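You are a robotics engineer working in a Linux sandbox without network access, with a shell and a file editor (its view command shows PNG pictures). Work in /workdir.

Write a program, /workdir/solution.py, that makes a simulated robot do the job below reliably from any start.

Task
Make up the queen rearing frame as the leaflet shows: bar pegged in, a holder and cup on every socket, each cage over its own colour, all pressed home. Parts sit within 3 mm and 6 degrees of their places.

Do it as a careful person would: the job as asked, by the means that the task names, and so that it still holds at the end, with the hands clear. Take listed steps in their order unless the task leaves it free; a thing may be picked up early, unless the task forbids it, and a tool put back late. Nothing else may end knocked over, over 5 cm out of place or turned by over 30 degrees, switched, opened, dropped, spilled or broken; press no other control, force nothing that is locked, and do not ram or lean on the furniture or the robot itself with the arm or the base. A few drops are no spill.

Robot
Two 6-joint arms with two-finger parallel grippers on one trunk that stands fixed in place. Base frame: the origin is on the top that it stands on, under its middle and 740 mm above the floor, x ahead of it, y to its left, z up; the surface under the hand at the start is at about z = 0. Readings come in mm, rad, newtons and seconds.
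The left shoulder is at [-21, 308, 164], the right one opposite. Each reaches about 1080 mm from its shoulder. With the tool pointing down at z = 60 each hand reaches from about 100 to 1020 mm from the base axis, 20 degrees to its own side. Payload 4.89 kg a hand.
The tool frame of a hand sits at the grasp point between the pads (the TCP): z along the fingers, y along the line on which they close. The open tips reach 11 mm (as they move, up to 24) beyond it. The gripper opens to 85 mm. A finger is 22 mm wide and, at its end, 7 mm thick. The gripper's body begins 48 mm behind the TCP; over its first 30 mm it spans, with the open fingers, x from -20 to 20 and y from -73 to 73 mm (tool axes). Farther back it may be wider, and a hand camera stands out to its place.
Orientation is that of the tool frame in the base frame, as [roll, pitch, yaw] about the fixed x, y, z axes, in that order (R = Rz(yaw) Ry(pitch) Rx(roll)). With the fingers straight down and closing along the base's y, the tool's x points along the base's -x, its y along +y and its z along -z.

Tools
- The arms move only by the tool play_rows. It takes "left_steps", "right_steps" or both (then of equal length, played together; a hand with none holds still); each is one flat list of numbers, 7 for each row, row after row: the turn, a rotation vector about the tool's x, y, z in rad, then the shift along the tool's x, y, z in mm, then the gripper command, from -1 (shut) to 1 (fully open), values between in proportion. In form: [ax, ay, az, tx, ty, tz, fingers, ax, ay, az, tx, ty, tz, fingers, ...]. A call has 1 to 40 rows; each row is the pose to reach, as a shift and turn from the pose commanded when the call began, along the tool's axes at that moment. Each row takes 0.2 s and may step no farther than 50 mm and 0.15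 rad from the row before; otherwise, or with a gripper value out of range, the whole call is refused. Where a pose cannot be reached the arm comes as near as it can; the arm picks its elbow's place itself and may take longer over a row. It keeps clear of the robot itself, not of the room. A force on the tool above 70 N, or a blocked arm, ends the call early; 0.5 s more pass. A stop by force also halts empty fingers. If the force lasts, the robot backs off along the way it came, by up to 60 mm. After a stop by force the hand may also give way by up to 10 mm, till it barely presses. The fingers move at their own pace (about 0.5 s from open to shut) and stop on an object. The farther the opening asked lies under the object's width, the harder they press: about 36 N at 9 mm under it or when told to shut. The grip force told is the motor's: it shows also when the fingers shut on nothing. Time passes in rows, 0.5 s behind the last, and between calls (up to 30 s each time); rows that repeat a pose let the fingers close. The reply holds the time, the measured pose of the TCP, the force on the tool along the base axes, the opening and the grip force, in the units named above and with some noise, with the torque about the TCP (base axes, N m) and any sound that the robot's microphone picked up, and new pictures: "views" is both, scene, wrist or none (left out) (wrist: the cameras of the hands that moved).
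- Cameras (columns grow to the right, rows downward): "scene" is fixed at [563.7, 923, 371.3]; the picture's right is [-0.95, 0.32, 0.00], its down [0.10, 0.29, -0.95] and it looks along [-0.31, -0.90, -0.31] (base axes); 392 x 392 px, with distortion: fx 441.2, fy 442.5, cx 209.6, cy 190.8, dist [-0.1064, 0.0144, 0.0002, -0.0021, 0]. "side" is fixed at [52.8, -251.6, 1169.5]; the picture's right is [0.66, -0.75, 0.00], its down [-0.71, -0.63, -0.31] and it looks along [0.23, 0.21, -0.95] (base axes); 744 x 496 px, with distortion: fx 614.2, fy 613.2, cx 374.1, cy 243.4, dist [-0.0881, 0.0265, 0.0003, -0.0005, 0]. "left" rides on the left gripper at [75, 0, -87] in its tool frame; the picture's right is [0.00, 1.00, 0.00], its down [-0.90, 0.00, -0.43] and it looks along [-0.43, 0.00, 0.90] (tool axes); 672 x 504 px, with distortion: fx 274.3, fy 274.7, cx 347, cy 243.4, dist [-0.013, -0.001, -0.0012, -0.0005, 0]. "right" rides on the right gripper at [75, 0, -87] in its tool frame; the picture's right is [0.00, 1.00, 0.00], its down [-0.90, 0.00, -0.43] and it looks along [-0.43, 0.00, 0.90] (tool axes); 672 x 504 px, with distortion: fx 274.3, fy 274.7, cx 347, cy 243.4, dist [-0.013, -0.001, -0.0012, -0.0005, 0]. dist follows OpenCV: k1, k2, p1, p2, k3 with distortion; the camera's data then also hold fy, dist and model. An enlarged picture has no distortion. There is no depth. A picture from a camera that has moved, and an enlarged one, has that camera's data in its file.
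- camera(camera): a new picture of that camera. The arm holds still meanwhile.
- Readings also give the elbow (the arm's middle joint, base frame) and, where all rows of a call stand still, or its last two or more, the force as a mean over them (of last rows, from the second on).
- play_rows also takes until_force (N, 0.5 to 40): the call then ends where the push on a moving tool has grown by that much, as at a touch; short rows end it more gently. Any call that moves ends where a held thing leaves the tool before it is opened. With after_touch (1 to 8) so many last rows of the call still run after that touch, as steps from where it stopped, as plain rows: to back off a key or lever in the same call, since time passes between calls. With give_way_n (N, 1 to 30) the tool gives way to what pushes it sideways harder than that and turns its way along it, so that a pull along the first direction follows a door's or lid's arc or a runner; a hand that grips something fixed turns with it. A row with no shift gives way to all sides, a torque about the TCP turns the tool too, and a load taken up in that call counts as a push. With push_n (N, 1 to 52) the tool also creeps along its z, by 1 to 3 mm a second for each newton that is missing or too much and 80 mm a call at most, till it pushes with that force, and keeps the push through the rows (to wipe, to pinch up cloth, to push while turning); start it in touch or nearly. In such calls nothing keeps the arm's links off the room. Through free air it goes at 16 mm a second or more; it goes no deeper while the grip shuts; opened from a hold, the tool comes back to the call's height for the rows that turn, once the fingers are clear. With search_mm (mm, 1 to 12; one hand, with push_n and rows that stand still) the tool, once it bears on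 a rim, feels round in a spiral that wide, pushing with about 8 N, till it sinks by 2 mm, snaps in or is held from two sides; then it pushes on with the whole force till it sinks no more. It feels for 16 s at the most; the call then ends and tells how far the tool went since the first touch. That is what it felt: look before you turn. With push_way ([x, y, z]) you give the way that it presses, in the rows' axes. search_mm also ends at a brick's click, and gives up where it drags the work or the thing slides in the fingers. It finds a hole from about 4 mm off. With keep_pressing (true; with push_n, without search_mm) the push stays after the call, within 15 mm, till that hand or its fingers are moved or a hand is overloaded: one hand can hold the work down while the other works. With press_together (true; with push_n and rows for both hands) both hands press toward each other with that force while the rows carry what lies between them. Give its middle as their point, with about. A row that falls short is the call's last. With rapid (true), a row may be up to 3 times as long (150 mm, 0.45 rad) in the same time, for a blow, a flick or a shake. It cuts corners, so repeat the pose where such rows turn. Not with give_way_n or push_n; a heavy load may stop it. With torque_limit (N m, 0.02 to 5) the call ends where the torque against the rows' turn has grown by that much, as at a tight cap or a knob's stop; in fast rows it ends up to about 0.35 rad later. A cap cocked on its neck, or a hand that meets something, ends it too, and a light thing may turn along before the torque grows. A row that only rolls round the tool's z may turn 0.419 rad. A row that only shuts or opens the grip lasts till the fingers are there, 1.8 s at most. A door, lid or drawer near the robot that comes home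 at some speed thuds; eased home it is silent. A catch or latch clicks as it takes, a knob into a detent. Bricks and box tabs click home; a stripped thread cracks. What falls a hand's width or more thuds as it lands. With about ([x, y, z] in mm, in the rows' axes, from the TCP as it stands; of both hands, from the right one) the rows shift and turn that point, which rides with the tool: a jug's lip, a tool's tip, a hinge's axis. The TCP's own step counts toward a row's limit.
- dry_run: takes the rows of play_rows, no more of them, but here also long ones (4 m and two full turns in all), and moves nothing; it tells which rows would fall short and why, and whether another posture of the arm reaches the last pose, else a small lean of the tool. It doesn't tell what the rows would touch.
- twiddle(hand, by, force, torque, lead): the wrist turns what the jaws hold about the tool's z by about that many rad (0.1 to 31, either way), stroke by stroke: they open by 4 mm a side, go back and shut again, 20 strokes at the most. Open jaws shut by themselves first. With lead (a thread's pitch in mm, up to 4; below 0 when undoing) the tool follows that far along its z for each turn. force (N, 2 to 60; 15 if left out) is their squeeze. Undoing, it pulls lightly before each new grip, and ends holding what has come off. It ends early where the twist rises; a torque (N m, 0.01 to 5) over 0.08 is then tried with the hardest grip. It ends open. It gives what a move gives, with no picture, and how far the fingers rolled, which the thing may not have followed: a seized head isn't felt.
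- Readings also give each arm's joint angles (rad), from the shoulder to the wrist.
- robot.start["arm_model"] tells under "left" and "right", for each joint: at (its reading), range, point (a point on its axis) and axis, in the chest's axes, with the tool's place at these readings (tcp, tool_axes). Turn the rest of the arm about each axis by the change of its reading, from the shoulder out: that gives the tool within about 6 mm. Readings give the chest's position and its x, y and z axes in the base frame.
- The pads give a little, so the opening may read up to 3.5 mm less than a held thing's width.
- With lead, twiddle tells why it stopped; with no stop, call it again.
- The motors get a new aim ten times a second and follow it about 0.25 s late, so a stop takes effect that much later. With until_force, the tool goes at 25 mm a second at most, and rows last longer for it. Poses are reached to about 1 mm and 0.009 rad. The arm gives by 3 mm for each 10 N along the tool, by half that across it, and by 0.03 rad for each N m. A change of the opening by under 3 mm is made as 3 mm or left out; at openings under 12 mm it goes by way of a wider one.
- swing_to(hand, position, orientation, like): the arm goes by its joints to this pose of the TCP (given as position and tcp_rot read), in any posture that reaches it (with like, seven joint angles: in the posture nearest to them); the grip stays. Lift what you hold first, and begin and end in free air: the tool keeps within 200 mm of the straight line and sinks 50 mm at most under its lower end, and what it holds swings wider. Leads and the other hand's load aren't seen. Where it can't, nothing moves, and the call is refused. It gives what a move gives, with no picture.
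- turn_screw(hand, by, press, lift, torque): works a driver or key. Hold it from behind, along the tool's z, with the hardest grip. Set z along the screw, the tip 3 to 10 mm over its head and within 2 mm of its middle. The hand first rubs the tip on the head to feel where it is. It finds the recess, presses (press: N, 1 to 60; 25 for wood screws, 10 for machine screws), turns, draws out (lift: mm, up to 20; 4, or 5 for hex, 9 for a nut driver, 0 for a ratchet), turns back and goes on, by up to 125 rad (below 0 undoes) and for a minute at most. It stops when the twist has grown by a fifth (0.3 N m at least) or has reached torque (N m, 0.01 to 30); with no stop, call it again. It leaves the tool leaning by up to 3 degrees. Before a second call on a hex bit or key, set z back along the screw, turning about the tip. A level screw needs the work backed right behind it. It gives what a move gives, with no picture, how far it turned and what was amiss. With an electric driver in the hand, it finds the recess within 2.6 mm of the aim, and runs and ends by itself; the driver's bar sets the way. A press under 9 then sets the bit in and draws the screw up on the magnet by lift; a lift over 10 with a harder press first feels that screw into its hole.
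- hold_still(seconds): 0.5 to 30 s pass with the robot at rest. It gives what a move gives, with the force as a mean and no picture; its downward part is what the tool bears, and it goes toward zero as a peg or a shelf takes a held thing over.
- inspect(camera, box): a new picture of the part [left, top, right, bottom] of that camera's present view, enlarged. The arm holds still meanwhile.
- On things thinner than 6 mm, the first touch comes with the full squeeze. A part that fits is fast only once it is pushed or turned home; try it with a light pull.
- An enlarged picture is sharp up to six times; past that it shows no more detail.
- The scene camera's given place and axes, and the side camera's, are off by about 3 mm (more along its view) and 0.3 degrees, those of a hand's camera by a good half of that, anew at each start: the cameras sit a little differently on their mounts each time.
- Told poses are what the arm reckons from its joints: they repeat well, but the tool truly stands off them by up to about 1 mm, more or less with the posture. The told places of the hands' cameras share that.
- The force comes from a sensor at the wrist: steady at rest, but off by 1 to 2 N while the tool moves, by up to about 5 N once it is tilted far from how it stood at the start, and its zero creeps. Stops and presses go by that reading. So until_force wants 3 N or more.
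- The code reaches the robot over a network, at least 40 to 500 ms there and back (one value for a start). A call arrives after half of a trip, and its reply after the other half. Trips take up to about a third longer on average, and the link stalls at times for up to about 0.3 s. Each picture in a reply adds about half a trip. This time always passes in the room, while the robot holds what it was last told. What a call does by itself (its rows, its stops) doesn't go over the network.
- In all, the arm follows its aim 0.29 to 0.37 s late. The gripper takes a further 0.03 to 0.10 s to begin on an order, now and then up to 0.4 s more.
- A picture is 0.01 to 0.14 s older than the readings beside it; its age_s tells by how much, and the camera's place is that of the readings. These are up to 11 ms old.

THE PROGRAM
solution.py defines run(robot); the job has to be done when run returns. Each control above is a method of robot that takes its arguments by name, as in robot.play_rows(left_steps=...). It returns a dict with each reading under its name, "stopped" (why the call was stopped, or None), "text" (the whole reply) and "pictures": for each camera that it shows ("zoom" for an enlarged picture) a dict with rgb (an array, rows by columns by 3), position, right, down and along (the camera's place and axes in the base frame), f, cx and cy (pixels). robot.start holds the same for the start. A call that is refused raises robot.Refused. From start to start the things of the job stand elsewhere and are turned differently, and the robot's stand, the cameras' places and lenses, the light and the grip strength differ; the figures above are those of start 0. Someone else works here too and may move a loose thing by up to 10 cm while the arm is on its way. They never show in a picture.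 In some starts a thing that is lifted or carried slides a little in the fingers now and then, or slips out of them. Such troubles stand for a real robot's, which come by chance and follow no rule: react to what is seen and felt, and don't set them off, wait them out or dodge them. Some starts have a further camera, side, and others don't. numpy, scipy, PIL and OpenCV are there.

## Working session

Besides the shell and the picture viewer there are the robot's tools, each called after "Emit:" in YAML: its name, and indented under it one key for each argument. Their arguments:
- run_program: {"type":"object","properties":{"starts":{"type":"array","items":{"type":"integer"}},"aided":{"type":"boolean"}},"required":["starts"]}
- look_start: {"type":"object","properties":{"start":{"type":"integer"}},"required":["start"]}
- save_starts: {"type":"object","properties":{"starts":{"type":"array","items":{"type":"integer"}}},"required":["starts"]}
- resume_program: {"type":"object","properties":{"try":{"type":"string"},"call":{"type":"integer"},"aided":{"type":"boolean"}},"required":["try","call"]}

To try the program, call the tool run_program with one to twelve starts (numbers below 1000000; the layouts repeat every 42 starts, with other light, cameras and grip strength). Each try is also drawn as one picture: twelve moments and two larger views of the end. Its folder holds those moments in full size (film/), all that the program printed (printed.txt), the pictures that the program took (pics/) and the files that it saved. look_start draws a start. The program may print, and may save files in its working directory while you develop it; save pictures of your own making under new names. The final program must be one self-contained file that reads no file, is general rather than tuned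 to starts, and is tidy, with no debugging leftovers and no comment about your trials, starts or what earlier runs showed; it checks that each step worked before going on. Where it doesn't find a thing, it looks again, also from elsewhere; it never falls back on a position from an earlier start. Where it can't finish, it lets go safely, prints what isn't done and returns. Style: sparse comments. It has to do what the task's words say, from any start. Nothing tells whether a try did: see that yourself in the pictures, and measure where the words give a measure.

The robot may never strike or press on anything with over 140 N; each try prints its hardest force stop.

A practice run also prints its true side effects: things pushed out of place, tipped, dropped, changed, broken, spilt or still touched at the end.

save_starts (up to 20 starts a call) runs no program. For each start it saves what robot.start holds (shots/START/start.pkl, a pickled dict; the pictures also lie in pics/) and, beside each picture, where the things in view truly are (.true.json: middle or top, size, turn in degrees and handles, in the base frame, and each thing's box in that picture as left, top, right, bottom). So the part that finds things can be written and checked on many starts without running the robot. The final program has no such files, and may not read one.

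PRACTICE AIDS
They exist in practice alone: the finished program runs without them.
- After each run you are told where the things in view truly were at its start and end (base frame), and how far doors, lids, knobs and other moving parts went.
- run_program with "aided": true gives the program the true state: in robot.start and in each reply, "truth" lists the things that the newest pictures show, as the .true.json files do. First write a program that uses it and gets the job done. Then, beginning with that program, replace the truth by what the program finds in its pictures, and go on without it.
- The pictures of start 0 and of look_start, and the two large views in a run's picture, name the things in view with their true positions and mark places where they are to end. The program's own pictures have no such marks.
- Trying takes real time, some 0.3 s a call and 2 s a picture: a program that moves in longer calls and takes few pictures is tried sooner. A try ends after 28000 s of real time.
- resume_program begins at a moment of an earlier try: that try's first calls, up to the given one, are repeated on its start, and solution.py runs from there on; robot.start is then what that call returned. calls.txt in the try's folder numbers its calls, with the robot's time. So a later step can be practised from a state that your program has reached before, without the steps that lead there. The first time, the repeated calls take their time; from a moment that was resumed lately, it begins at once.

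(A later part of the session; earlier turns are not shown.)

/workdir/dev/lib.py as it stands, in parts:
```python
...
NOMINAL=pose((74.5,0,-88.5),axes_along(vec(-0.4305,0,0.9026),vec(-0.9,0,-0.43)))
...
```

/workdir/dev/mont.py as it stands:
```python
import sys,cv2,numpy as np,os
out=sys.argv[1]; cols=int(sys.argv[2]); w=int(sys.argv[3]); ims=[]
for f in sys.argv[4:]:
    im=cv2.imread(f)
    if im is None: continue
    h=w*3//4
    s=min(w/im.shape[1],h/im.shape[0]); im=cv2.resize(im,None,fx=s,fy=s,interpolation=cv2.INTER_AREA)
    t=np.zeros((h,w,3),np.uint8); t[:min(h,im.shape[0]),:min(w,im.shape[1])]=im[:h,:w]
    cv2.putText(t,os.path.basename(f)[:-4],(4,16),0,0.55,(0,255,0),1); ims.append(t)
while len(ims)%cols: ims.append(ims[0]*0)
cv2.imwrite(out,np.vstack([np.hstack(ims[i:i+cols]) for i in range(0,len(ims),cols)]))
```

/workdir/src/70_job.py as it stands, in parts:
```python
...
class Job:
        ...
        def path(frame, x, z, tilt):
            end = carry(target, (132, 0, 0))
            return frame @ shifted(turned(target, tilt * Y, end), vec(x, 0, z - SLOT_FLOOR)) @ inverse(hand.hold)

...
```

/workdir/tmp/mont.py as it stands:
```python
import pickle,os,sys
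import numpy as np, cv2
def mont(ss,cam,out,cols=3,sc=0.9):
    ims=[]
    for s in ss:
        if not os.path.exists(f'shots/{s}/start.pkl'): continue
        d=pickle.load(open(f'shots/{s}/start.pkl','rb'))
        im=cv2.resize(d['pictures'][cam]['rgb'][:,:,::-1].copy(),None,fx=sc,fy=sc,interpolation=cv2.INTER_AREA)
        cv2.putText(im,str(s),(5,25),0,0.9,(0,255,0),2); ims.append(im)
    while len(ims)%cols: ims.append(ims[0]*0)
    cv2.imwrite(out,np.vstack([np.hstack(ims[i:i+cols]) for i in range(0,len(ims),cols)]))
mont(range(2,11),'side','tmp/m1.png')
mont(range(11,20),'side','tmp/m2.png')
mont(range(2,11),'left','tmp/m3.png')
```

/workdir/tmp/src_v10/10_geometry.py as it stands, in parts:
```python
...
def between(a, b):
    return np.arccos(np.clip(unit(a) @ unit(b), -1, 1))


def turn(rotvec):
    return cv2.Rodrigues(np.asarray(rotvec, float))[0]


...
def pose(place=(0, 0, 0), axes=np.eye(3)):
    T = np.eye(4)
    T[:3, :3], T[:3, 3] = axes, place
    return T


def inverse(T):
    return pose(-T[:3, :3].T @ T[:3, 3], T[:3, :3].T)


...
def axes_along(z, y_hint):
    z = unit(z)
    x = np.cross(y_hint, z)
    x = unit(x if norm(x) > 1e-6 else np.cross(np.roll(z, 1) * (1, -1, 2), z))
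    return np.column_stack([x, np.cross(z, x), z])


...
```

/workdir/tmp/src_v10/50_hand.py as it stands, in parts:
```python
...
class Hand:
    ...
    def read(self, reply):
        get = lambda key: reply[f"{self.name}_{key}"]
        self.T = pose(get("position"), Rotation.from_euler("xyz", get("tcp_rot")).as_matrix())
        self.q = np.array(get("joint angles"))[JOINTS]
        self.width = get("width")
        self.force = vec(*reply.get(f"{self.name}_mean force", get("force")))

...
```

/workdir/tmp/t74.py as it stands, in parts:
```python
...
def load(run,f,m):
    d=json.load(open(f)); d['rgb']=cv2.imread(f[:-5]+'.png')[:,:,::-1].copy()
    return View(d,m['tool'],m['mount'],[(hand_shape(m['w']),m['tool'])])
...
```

```bash
cd /workdir; cat > tmp/t78.py <<'E'
import sys; sys.path.insert(0,'/workdir/dev')
from lib import *
run=sys.argv[1]; F=pose((float(sys.argv[2]),float(sys.argv[3]),0),turn(np.radians(float(sys.argv[4]))*Z))
calls=[l.split() for l in open(f'runs/{run}/calls.txt')]
files=sorted(glob.glob(f'runs/{run}/pics/*.json'),key=lambda f:int(os.path.basename(f).split('_')[0])); files=[f for f in files if not os.path.basename(f).startswith('000_')]
k=0; line=''; t=0
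for c in calls:
    if c[3]=='play_rows': line+=' %.1f'%(float(c[1])-t)
    else:
        d=json.load(open(files[k])); told=pose(d['position'],axes_along(d['along'],d['down'])); T=inverse(F)@told@inverse(NOMINAL)
        if int(sys.argv[5])<=int(c[0])<=int(sys.argv[6]): print(line); print(c[0],os.path.basename(files[k])[:-5],T[:3,3].round().astype(int),'tilt',int(np.degrees(between(T[:3,2],-Z))),end=' :')
        k+=1; line=''
    t=float(c[1])
E
python3 tmp/t78.py 066_start260 256 -13 11 380 1420 | awk '{s=$0; gsub(/[\[\]]/," ",s); split(s,a," "); if (a[4]<45 && a[4]>-45 && a[3]<130) print}' | cut -c1-220
```

```text
 1.3 1.2 1.2 1.4 1.6 1.6 1.5 1.6 1.6 1.6 1.6 2.2 2.0 2.0
394 438_zoom [ 87  -2 150] tilt 0 : 2.5 1.2 1.1 1.4 1.6 1.6 1.6 1.6 1.5 1.8 6.6 5.0
420 465_zoom [ 55 -18 141] tilt 60 :
421 466_left [ 56 -18 141] tilt 60 : 4.1 1.1 1.2
425 470_zoom [ 53 -18  98] tilt 60 : 1.4 1.2 1.2 1.4 1.5 1.6 1.6 1.6 1.6 1.6 2.0 1.6 2.9
439 485_zoom [ 44  -1 150] tilt 0 : 2.6 1.2 1.1 1.4 1.6 1.6 1.6 1.6 1.6 1.7 14.4 6.1 1.2
497 545_zoom [ 12  11 149] tilt 38 :
498 546_left [ 12  12 148] tilt 38 : 4.3 1.2 1.2
502 550_zoom [ 12  11 103] tilt 37 : 1.5 1.2 1.2 1.4 1.5 1.6 1.6 1.6 1.6 1.6 2.0 1.6 2.6
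516 565_zoom [ -1  -1 150] tilt 0 : 2.6 1.2 1.1 1.4 1.6 1.6 1.6 1.6 1.6 1.8 20.7 5.8 1.4
564 615_zoom [-136   18  153] tilt 43 : 19.2 1.4 1.8 6.3
582 634_zoom [-34 -17 149] tilt 38 :
583 635_right [-34 -17 149] tilt 38 : 4.4 1.2 1.2
587 639_zoom [-36 -16 105] tilt 37 : 1.5 1.2 1.2 1.4 1.6 1.6 1.6 1.5 1.6 1.6 2.0 1.7 2.6
601 653_zoom [-44  -1 150] tilt 0 : 2.4 1.2 1.2 1.4 1.6 1.6 1.6 1.6 1.6 1.7 15.3 1.3 1.8 3.9
665 719_zoom [-75   8 148] tilt 38 :
666 720_left [-75   8 148] tilt 38 : 4.4 1.2 1.2
670 724_zoom [-74   8 104] tilt 37 : 1.5 1.4 1.5 1.6 1.6 1.6 1.6 2.0 1.6 2.6
681 735_zoom [-89   0 150] tilt 0 : 2.5 1.2 1.2 1.4 1.6 1.6 1.5 1.6 1.6 1.8 9.7 1.6 3.8
707 762_zoom [ 88  -2 170] tilt 0 :
708 763_right [ 88  -2 170] tilt 0 : 4.7 1.2 1.2
712 767_zoom [ 87  -2 125] tilt 0 : 2.0 1.2 1.4 1.6 1.6 1.6 1.6 1.6 2.0 1.6 1.2
724 780_zoom [ 86  -1 160] tilt 0 : 2.6 1.2 1.2 1.4 1.6 1.5 1.8 1.6 1.6 1.6 1.6 1.8 1.6 1.8 5.9 5.8 2.2
755 811_zoom [ 42  -2 170] tilt 0 :
756 812_right [ 42  -2 170] tilt 0 : 4.7 1.2
759 815_zoom [ 43  -2 125] tilt 0 : 2.0 1.2 1.4 1.6 1.6 1.6 1.6 1.6 1.5 1.7 1.6 2.0 1.6 1.2
774 831_zoom [ 42   0 159] tilt 0 : 2.5 1.2 1.2 1.4 1.6 1.6 1.6 1.6 1.5 1.6 1.6 1.6 1.6 1.6 1.8 5.4 4.2
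804 861_zoom [ -1  -5 174] tilt 30 :
805 862_right [ -1  -5 174] tilt 30 : 4.9 1.2 1.2
809 867_zoom [  1  -3 128] tilt 30 : 1.5 1.2 1.2 1.4 1.6 1.5 1.6 1.6 1.6 1.6 2.0 1.6 2.2
823 881_zoom [  0  -1 160] tilt 0 : 2.6 1.2 1.1 1.4 1.6 1.6 1.6 1.6 1.6 1.6 1.5 1.6 1.6 1.8 5.8 5.7 3.2
854 913_zoom [-45  -2 169] tilt 0 :
855 914_right [-45  -2 169] tilt 0 : 5.1 1.2 1.2
859 918_zoom [-45  -2 124] tilt 0 : 2.2 1.2 1.2 1.4 1.6 1.6 1.6 1.6 1.6 2.1 1.6 1.2
872 931_zoom [-45  -1 160] tilt 0 : 2.6 1.2 1.2 1.4 1.5 1.6 1.6 1.6 1.6 1.6 1.6 1.6 1.6 1.8 8.2 4.2
968 1029_zoom [-74   8 164] tilt 30 :
969 1030_left [-74   8 164] tilt 30 : 4.6 1.2 1.2
973 1034_zoom [-74   9 119] tilt 29 : 20.8 1.2 1.2 1.4 1.6 1.5 1.6 1.6 2.0 1.6 2.2
985 1047_zoom [-88   0 160] tilt 0 : 2.6 1.2 1.2 1.4 1.5 1.6 1.6 1.6 1.6 1.6 1.6 1.5 1.7 1.7 9.8 1.6 2.6
1014 1076_zoom [104   8 202] tilt 60 :
1015 1077_right [104   8 202] tilt 60 : 5.4
1017 1079_zoom [101   8 157] tilt 60 : 1.8 1.2 1.2 1.4 3.3 1.4 1.6 1.6 1.6 1.6 1.6 2.0 1.6 2.8
1032 1094_zoom [ 88   0 197] tilt 0 : 2.8 1.1 1.2 1.4 1.6 1.6 1.6 1.6 1.6 1.7 7.0 6.2
1077 1140_zoom [ 42  16 204] tilt 52 :
1078 1141_right [ 42  16 204] tilt 52 : 5.3 1.2 1.2
1082 1145_zoom [ 42  16 159] tilt 52 : 1.8 1.2 1.2 1.4 3.4 1.4 1.6 1.5 1.6 1.6 1.6 2.0 1.6 3.2
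1097 1161_zoom [ 42  -1 197] tilt 0 : 2.7 1.2 1.2 1.4 1.6 1.6 1.6 1.6 1.5 1.8 11.5 1.4 1.8 5.4
1122 1186_zoom [-10  14 198] tilt 60 :
1123 1187_left [-10  14 198] tilt 60 : 5.7 1.2 1.2
1127 1191_zoom [-10  14 153] tilt 60 : 1.9 1.2 1.2 1.4 3.4 1.4 1.6 1.6 1.5 1.6 1.6 2.0 1.6 3.0
1142 1206_zoom [ -1   0 197] tilt 0 : 2.9 1.1 1.2 1.4 1.6 1.6 1.6 1.6 1.6 1.6 1.7 18.0 1.6 3.8
1213 1279_zoom [-53  15 202] tilt 59 :
1214 1280_left [-53  15 202] tilt 59 : 6.3 1.3 1.2
1218 1284_zoom [-53  14 157] tilt 59 : 1.8 1.2 1.2 1.4 2.4 1.6 1.6 1.8
1227 1293_zoom [-53  14 156] tilt 59 : 31.2 1.2 1.2 1.4 1.8 1.6 1.6 1.5 1.6 1.6 1.6 1.6 1.7 1.6 1.6 1.5 2.2
1245 1311_zoom [-52  13 157] tilt 59 : 31.2 1.2 1.2 1.6 1.3 1.6 1.6 1.6 1.6 1.4
1256 1323_zoom [-53  15 157] tilt 58 : 31.2 1.2 1.2 1.4 1.5 1.6 1.6 1.6 1.6 1.6 1.6 1.6 1.6 1.6 1.6 1.5 1.6 1.6 1.6 1.6 1.6 1.5 2.0 1.6 3.1
1282 1349_zoom [-44   0 197] tilt 0 : 2.8 1.2 1.2 1.4 1.5 1.6 1.6 1.6 1.6 1.6 1.8 10.3 1.4 1.8 4.0
1310 1378_zoom [-92  16 201] tilt 60 :
1311 1379_right [-92  16 201] tilt 60 : 5.6 1.3 1.1
1315 1383_zoom [-93  15 157] tilt 59 : 1.9 1.2 1.2 1.4 3.4 1.3 1.6 1.6 1.6 1.6 2.0 1.6 3.6
1329 1397_zoom [-89  -2 198] tilt 0 : 2.8 1.4 1.6 1.6 1.6 1.6 1.6 1.8 2.0 2.4
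1340 1408_zoom [-92 -22 197] tilt 34 : 3.4
1342 1410_zoom [-49 -22 197] tilt 34 : 3.3
1344 1412_zoom [ -4 -22 197] tilt 34 : 3.3
1346 1414_zoom [ 40 -22 197] tilt 34 : 3.2
1348 1416_zoom [ 83 -22 197] tilt 34 : 6.0
1350 1418_zoom [ 67   3 151] tilt 11 : 3.7
1352 1420_zoom [126 -29 165] tilt 34 : 9.3
1354 1422_zoom [ 67   2 150] tilt 11 : 3.7
1356 1424_zoom [126 -31 164] tilt 34 : 12.5 1.6 5.1 1.4 2.8 1.2 1.4 1.6 1.4 1.6 2.2 1.8 2.2
1372 1441_zoom [118 -29 164] tilt 34 : 9.5
1374 1443_zoom [-68   5 149] tilt 11 : 3.3
1399 1468_zoom [-126  -28  165] tilt 34 : 7.3
1401 1470_zoom [-93 -21 197] tilt 34 : 3.3
1403 1472_zoom [-48 -22 197] tilt 34 : 3.4
1405 1474_zoom [ -4 -22 196] tilt 34 : 3.4
1407 1476_zoom [ 39 -22 197] tilt 34 : 3.3
1409 1478_zoom [ 83 -23 197] tilt 34 : 5.9
1411 1480_zoom [ 68   3 150] tilt 11 : 3.7
1413 1482_zoom [126 -29 164] tilt 34 : 9.5
1415 1484_zoom [ 67   3 150] tilt 11 : 3.7
1417 1486_zoom [126 -29 164] tilt 34 :
```

```bash
cd /workdir && python3 dev/mont.py tmp/a.png 3 600 runs/066_start260/pics/{1279,1284,1293,1311,1323}_zoom.png runs/066_start260/pics/1472_zoom.png; ls runs/066_start260/pics | grep png | awk -F_ '$1>1206 && $1<1290' | tr '\n' ' '
```

```text
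1222_zoom.png 1226_zoom.png 1249_zoom.png 1250_left.png 1252_zoom.png 1254_zoom.png 1258_zoom.png 1260_zoom.png 1266_zoom.png 1270_zoom.png 1279_zoom.png 1280_left.png 1284_zoom.png 
```

View /workdir/tmp/a.png

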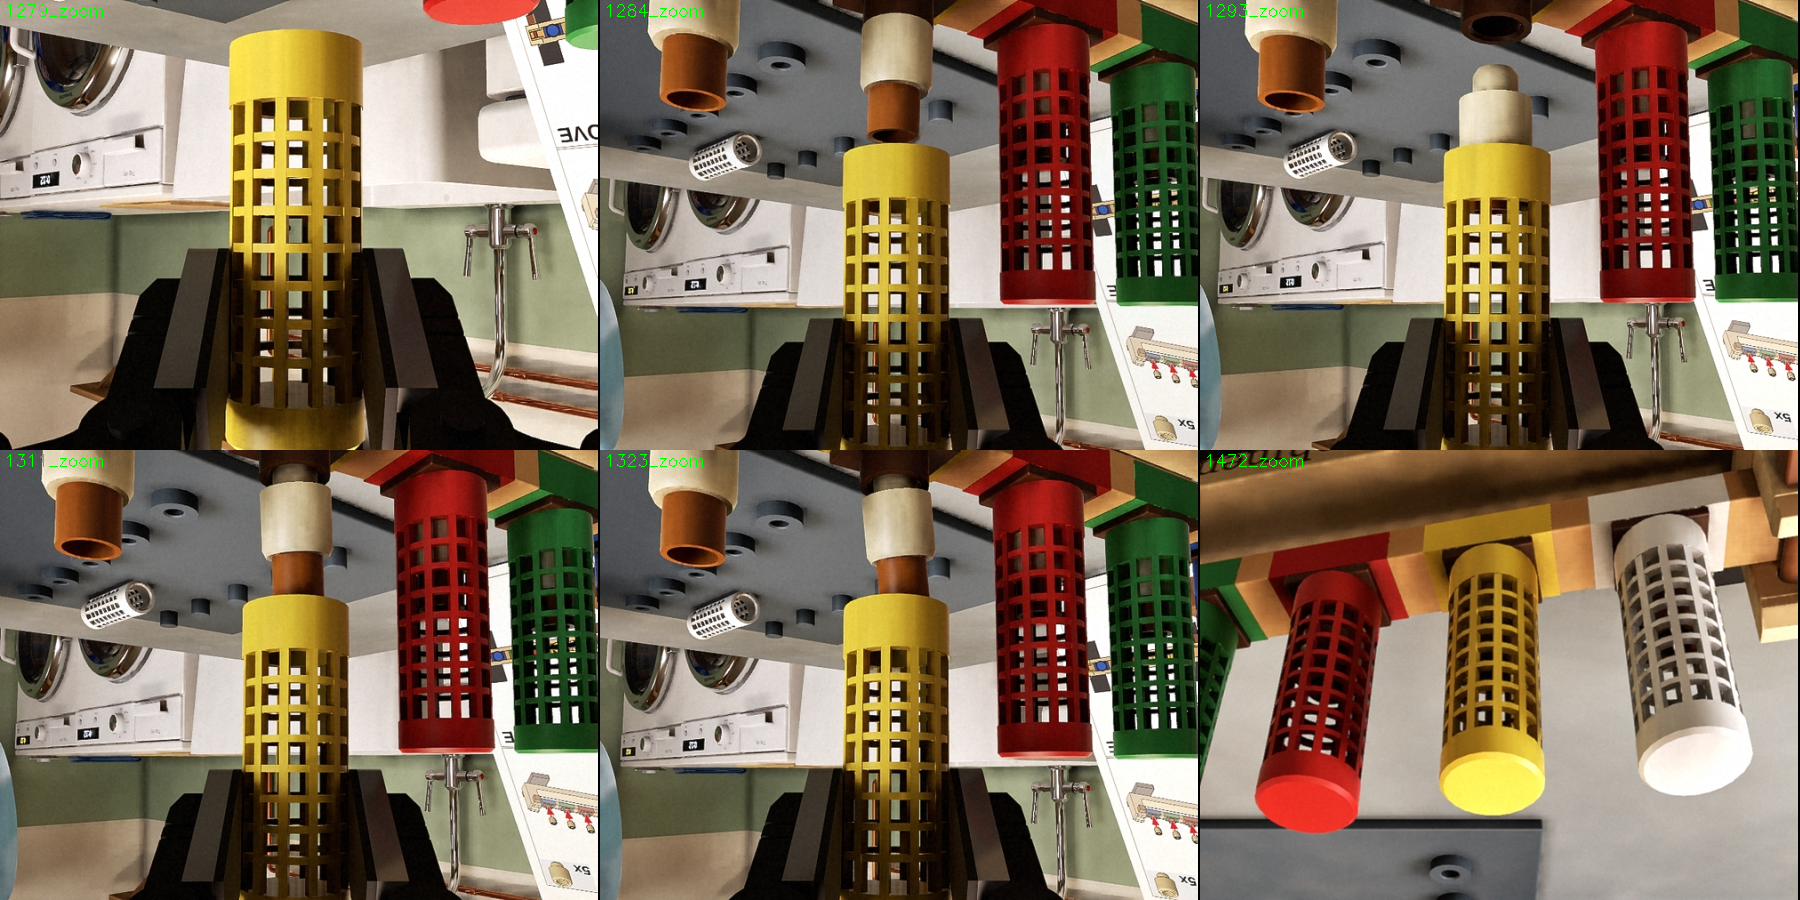

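```bash
cd /workdir; python3 - <<'E'
import glob,re,collections
tot=collections.Counter(); multi=collections.Counter(); out=[]
for f in sorted(glob.glob('runs/0[3-6]*/log.txt')):
    if int(f[5:8])<32: continue
    t=open(f).read()
    for blk in t.split(' SEAT ')[1:]:
        k=blk.split()[1]; n=len(re.findall(r'  plug ',blk))
        if n: tot[k]+=1
        if n>1:
            multi[k]+=1
            if k=='cage': out.append((f,blk))
print(tot,multi)
for f,blk in out:
    print(f,blk.split('\n')[0][:30])
    for l in blk.split('\n')[1:]:
        if re.search('pick|grip|in hand|wide|stopped|plug|push|PRESS|SETBACK',l): print('   ',l[:150])
        if 'plug' in l and 'SNAP' in l: break
E
```

```text
Counter({'holder': 341, 'cup': 338, 'cage': 335}) Counter({'cage': 2})
runs/049_start124/log.txt the cage on red 1 MB 269 cpu 2
    1923    pick red cage [484.6  23.5  11.9] [-1.  -0.1  0. ] left tool [ 0.5  0.  -0.9] hold [ 0.9  0.  -0.5] [-11.    0.   25.4] open 9.00 short 0
    1959     grip [ 0.4  0.  -0.3] 22.20 [2.1 0.2 0.1]
    1966     in hand [0.1 0.4 0.2] 0.00 0.67
    1974     in hand [-0.6 -0.4  0.6] 1.30 0.50
    1974        wide [-0.6 -0.4  0.6] 1.30 0.60
    1983       stopped: stopped in row 7 (left hand): the force on the tool changed by as much [302.6  64.9 108.8] [1.  0.6 0.1]
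    1983       push 21.70 [0.4 0.3 1.9] 22.20 
    1984       push 21.50 [-0.3  2.9  8.8] 22.20 
    1986     plug [-0.4 -0.1 21. ] 8.81
    1988     in hand [-0.   0.2 -0.3] 0.30 0.55
    1988        wide [-0.   0.2 -0.3] 0.30 0.65
    1996       stopped: stopped in row 4 (left hand): the force on the tool changed by as much [303.5  63.6 118.5] [ 0.8  0.3 -0.8]
    1996       push 31.60 [0.3 0.8 1.5] 22.20 
    1998       push 30.90 [-0.6  1.2  9.7] 22.20 
    1999     plug [ 0.4  0.5 30.4] 9.67
    2000     in hand [ 0.2 -0.1 -0.4] 0.00 0.56
    2000        wide [ 0.2 -0.1 -0.4] 0.00 0.66
    2010       stopped: stopped in row 8 (left hand): the force on the tool changed by as much [302.6  66.8 107.6] [ 1.5  0.  -1.9]
    2010       push 20.80 [ 0.1 -0.8  0.4] 22.20 
    2011       push 17.80 [-0.5 -0.2  0.7] 22.20 
    2013       push 14.80 [-1.1  0.7  0.7] 22.20 
    2014       push 12.10 [-1.3  0.8  0.6] 22.20 
    2016       push 8.70 [-0.9  1.1  0.8] 22.20 
    2018       push 6.00 [-0.6 -0.8  0.1] 22.20 
    2019       push 2.60 [-0.8  0.3  0.2] 22.20 
    2021       push 1.40 [-0.9  1.1  6.6] 22.20 
    2023       push 1.20 [-1.2  1.2 11.3] 22.20 
    2024     plug [-0.3  0.8  0.7] 11.26
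    2043       push 12.60 [0. 0. 0.] 0.00 
    2044       push 8.30 [ 0.1 -0.4  0.5] 0.00 
    2046       push 5.20 [ 0.7 -0.3  2.1] 0.00 
    2048       push 5.00 [ 0.6  0.4 12.7] 0.00 
    2049       push 3.70 [-1.4  2.1 21.2] 0.00 SNAP
    2051     PRESS cage 0.70 21.20 snap
runs/049_start93/log.txt the cage on green 1 MB 270 cpu
    1933    pick green cage [ 392.9 -349.9   19.8] [-0.9  0.4 -0. ] left tool [ 0.4 -0.3 -0.9] hold [-0.9 -0.  -0.5] [38.1  0.  44.5] open 9.00 short 0
    1967     grip [-0.  -0.  -0.1] 23.80 [1.  0.8 0.8]
    1975     in hand [ 0.3 -0.3  0.5] -0.40 0.52
    1975        wide [ 0.3 -0.3  0.5] -0.40 0.62
    1983     in hand [-0.2 -0.2 -0.2] 0.20 0.60
    1983        wide [-0.2 -0.2 -0.2] 0.20 0.70
    1992       stopped: stopped in row 13 (left hand): the force on the tool changed by as muc [370.8  16.7 128.8] [0.3 0.1 1.6]
    1992       push 8.70 [-0.3  0.   1.3] 23.80 
    1994       push 8.40 [0.  0.5 8.6] 23.80 
    1995     plug [-0.2  0.   7.9] 8.64
    1997     in hand [-0.2  0.2  0. ] -0.60 0.58
    1997        wide [-0.2  0.2  0. ] -0.60 0.68
    2007       stopped: stopped in row 12 (left hand): the force on the tool changed by as muc [370.9  16.  128.9] [ 0.4 -0.4  1.8]
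    2007       push 8.70 [ 0.4 -0.4  1.8] 23.80 
    2008       push 8.40 [0.1 0.  8.8] 23.80 
    2010     plug [-0.7  0.8  7.9] 8.75
    2012     in hand [0.4 0.1 0. ] 0.60 0.59
    2012        wide [0.4 0.1 0. ] 0.60 0.69
    2021       stopped: stopped in row 13 (left hand): the force on the tool changed by as muc [370.   17.8 128.8] [1.  0.1 2.1]
    2021       push 8.50 [0.4 0.2 2. ] 23.80 
    2022       push 8.30 [0.4 0.3 6.3] 23.80 
    2024       push 8.10 [0.4 0.2 9.1] 23.80 
    2025     plug [-0.4  0.6  7.6] 9.10
    2027     in hand [-0.   0.2  0.4] -0.70 0.64
    2036       stopped: stopped in row 13 (left hand): the force on the tool changed by as muc [371.4  17.  129.2] [ 0.6 -0.1  1.9]
    2036       push 8.80 [0.5 0.3 1.7] 23.80 
    2037       push 8.50 [0.1 0.6 7.9] 23.80 
    2039     plug [-0.2 -0.2  8. ] 7.86
    2041     in hand [-0.  -0.1 -0.1] -0.20 0.62
    2049       stopped: stopped in row 13 (left hand): the force on the tool changed by as muc [369.4  15.6 129.2] [0.8 0.  1.3]
    2049       push 8.40 [1.2 0.4 1.4] 23.80 
    2051       push 8.00 [0.6 0.6 8. ] 23.80 
    2052     plug [-0.3  0.3  7.5] 7.98
    2054 SETBACK the green cage does not go in
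    2068       push 11.60 [0. 0. 0.] 23.80 
    2070       push 9.40 [-0.4 -0.5 -0.2] 23.80 
    2071       push 7.30 [-0.5  0.3  0.2] 23.80 
    2073       push 5.10 [-0.1  0.4  0.2] 23.80 
    2074       push 4.10 [-0.3  0.3  0.1] 23.80 
    2076       push 2.10 [-0.6  0.4  0.6] 23.80 
    2077       push 1.10 [-0.6  0.8  4. ] 23.80 
```

```bash
cd /workdir && python3 tmp/t78.py 066_start265 381 -79 -91 950 1150 | cut -c1-200 | head -50
```

```text
 2.5 1.2 1.2 1.4 1.6 1.6 1.6 1.4
950 1009_zoom [ 35  14 162] tilt 59 : 2.6 1.2 1.2 1.4 1.6 1.6 1.6 1.4
959 1018_zoom [ 34  15 162] tilt 59 : 2.6 1.2 1.2 1.4 1.7 1.6 1.6 1.4
968 1027_zoom [ 35  12 162] tilt 60 : 2.6 1.2 1.2 1.4 1.7 1.6 1.6 1.3
977 1036_zoom [ 34  13 162] tilt 60 : 2.6 1.2 1.2 1.4 1.8 1.6 1.6 1.4 3.2 5.6 2.7 1.4 1.6 1.6 1.6 1.6 1.6 1.6 1.6 1.5 2.1 1.9 2.9
1001 1061_zoom [312  55 188] tilt 11 :
1002 1062_right [312  55 188] tilt 11 : 2.2
1004 1064_zoom [306  55  97] tilt 11 : 3.4
1006 1066_zoom [254  75 115] tilt 22 : 5.3
1008 1068_zoom [ 231 -183  143] tilt 11 : 5.7
1010 1070_zoom [ 229 -225  151] tilt 22 : 4.1
1012 1072_zoom [157  50  98] tilt 11 : 6.3 2.4
1015 1075_zoom [107  29 114] tilt 23 : 6.8
1017 1077_zoom [ 45 -23 196] tilt 34 : 7.4 1.6
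1020 1080_zoom [ 45  -9 199] tilt 17 : 23.9
1022 1083_zoom [ 46 -56 189] tilt 11 :
1023 1084_right [ 46 -56 189] tilt 11 : 2.4
1025 1086_zoom [  93 -100   98] tilt 11 : 5.5
1027 1088_zoom [113 -50 114] tilt 23 : 9.4
1029 1090_zoom [52 -6 97] tilt 11 : 3.1
1031 1092_zoom [104 -28 114] tilt 22 : 17.2 1.6 1.6 1.8 2.8
1037 1098_zoom [280  75  96] tilt 37 : 2.9
1039 1100_zoom [280  74  50] tilt 37 : 2.6 1.2 1.2 2.2 1.4 1.8 5.8
1047 1108_zoom [ 47  14 205] tilt 52 :
1048 1109_right [ 47  14 205] tilt 52 : 5.3
1050 1111_zoom [ 47  14 160] tilt 52 : 1.8 1.2 1.4 3.4 1.4 1.6 1.6 1.6 1.6 1.6 2.0 1.6 2.6
1064 1125_zoom [ 43  -2 197] tilt 0 : 2.8 1.2 1.2 1.4 1.6 1.6 1.6 1.6 1.6 1.8 6.8 2.6
1077 1139_zoom [  3 110  89] tilt 31 : 2.9 1.2 1.2
1081 1143_zoom [  9 115  45] tilt 31 : 2.7 1.2 1.2 1.8 1.4 1.7 4.0
1089 1151_zoom [  5 -20 198] tilt 60 :
1090 1152_right [  5 -20 197] tilt 60 : 5.6 1.2 1.2
1094 1156_zoom [  5 -20 153] tilt 60 : 1.9 1.4 3.4 1.4 1.6 1.6 1.6 1.6 1.8 2.0 1.6 3.0
1107 1169_zoom [  0  -1 197] tilt 0 : 2.9 1.2 1.2 1.4 1.6 1.6 1.6 1.6 1.5 1.9 14.4 3.0
1120 1182_zoom [357  19 101] tilt 15 : 3.0 1.2 1.2
1124 1187_zoom [356  19  54] tilt 15 : 2.7 1.2 1.2 1.8 1.4 1.8 4.9 2.7 1.3 1.6 1.7 1.6 1.5 1.6 1.6 1.6 1.6 2.1 1.8 2.3
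1145 1208_zoom [ -98 -105  189] tilt 11 :
1146 1209_right [ -98 -105  189] tilt 11 : 2.5
1148 1211_zoom [ -98 -102   98] tilt 11 : 3.1
1150 1213_zoom [ -46 -124  114] tilt 22 :
```

```bash
cd /workdir && ls && cmp solution.py tmp/final_v4.py && wc -l solution.py src/*.py && ls -d runs/066* 2>/dev/null | head -3; ls
```

```text
build.sh
dev
pics
runs
shots
solution.py
src
start0
tmp
  2429 solution.py
    96 src/10_geometry.py
   245 src/20_shapes.py
   140 src/30_vision.py
   109 src/35_chart.py
   156 src/40_kinematics.py
   287 src/45_scene.py
   106 src/47_closeup.py
   272 src/50_hand.py
   247 src/55_plan.py
   104 src/57_shove.py
   251 src/60_sight.py
   442 src/70_job.py
  4884 total
runs/066_start257
runs/066_start258
runs/066_start259
build.sh
dev
pics
runs
shots
solution.py
src
start0
tmp
```

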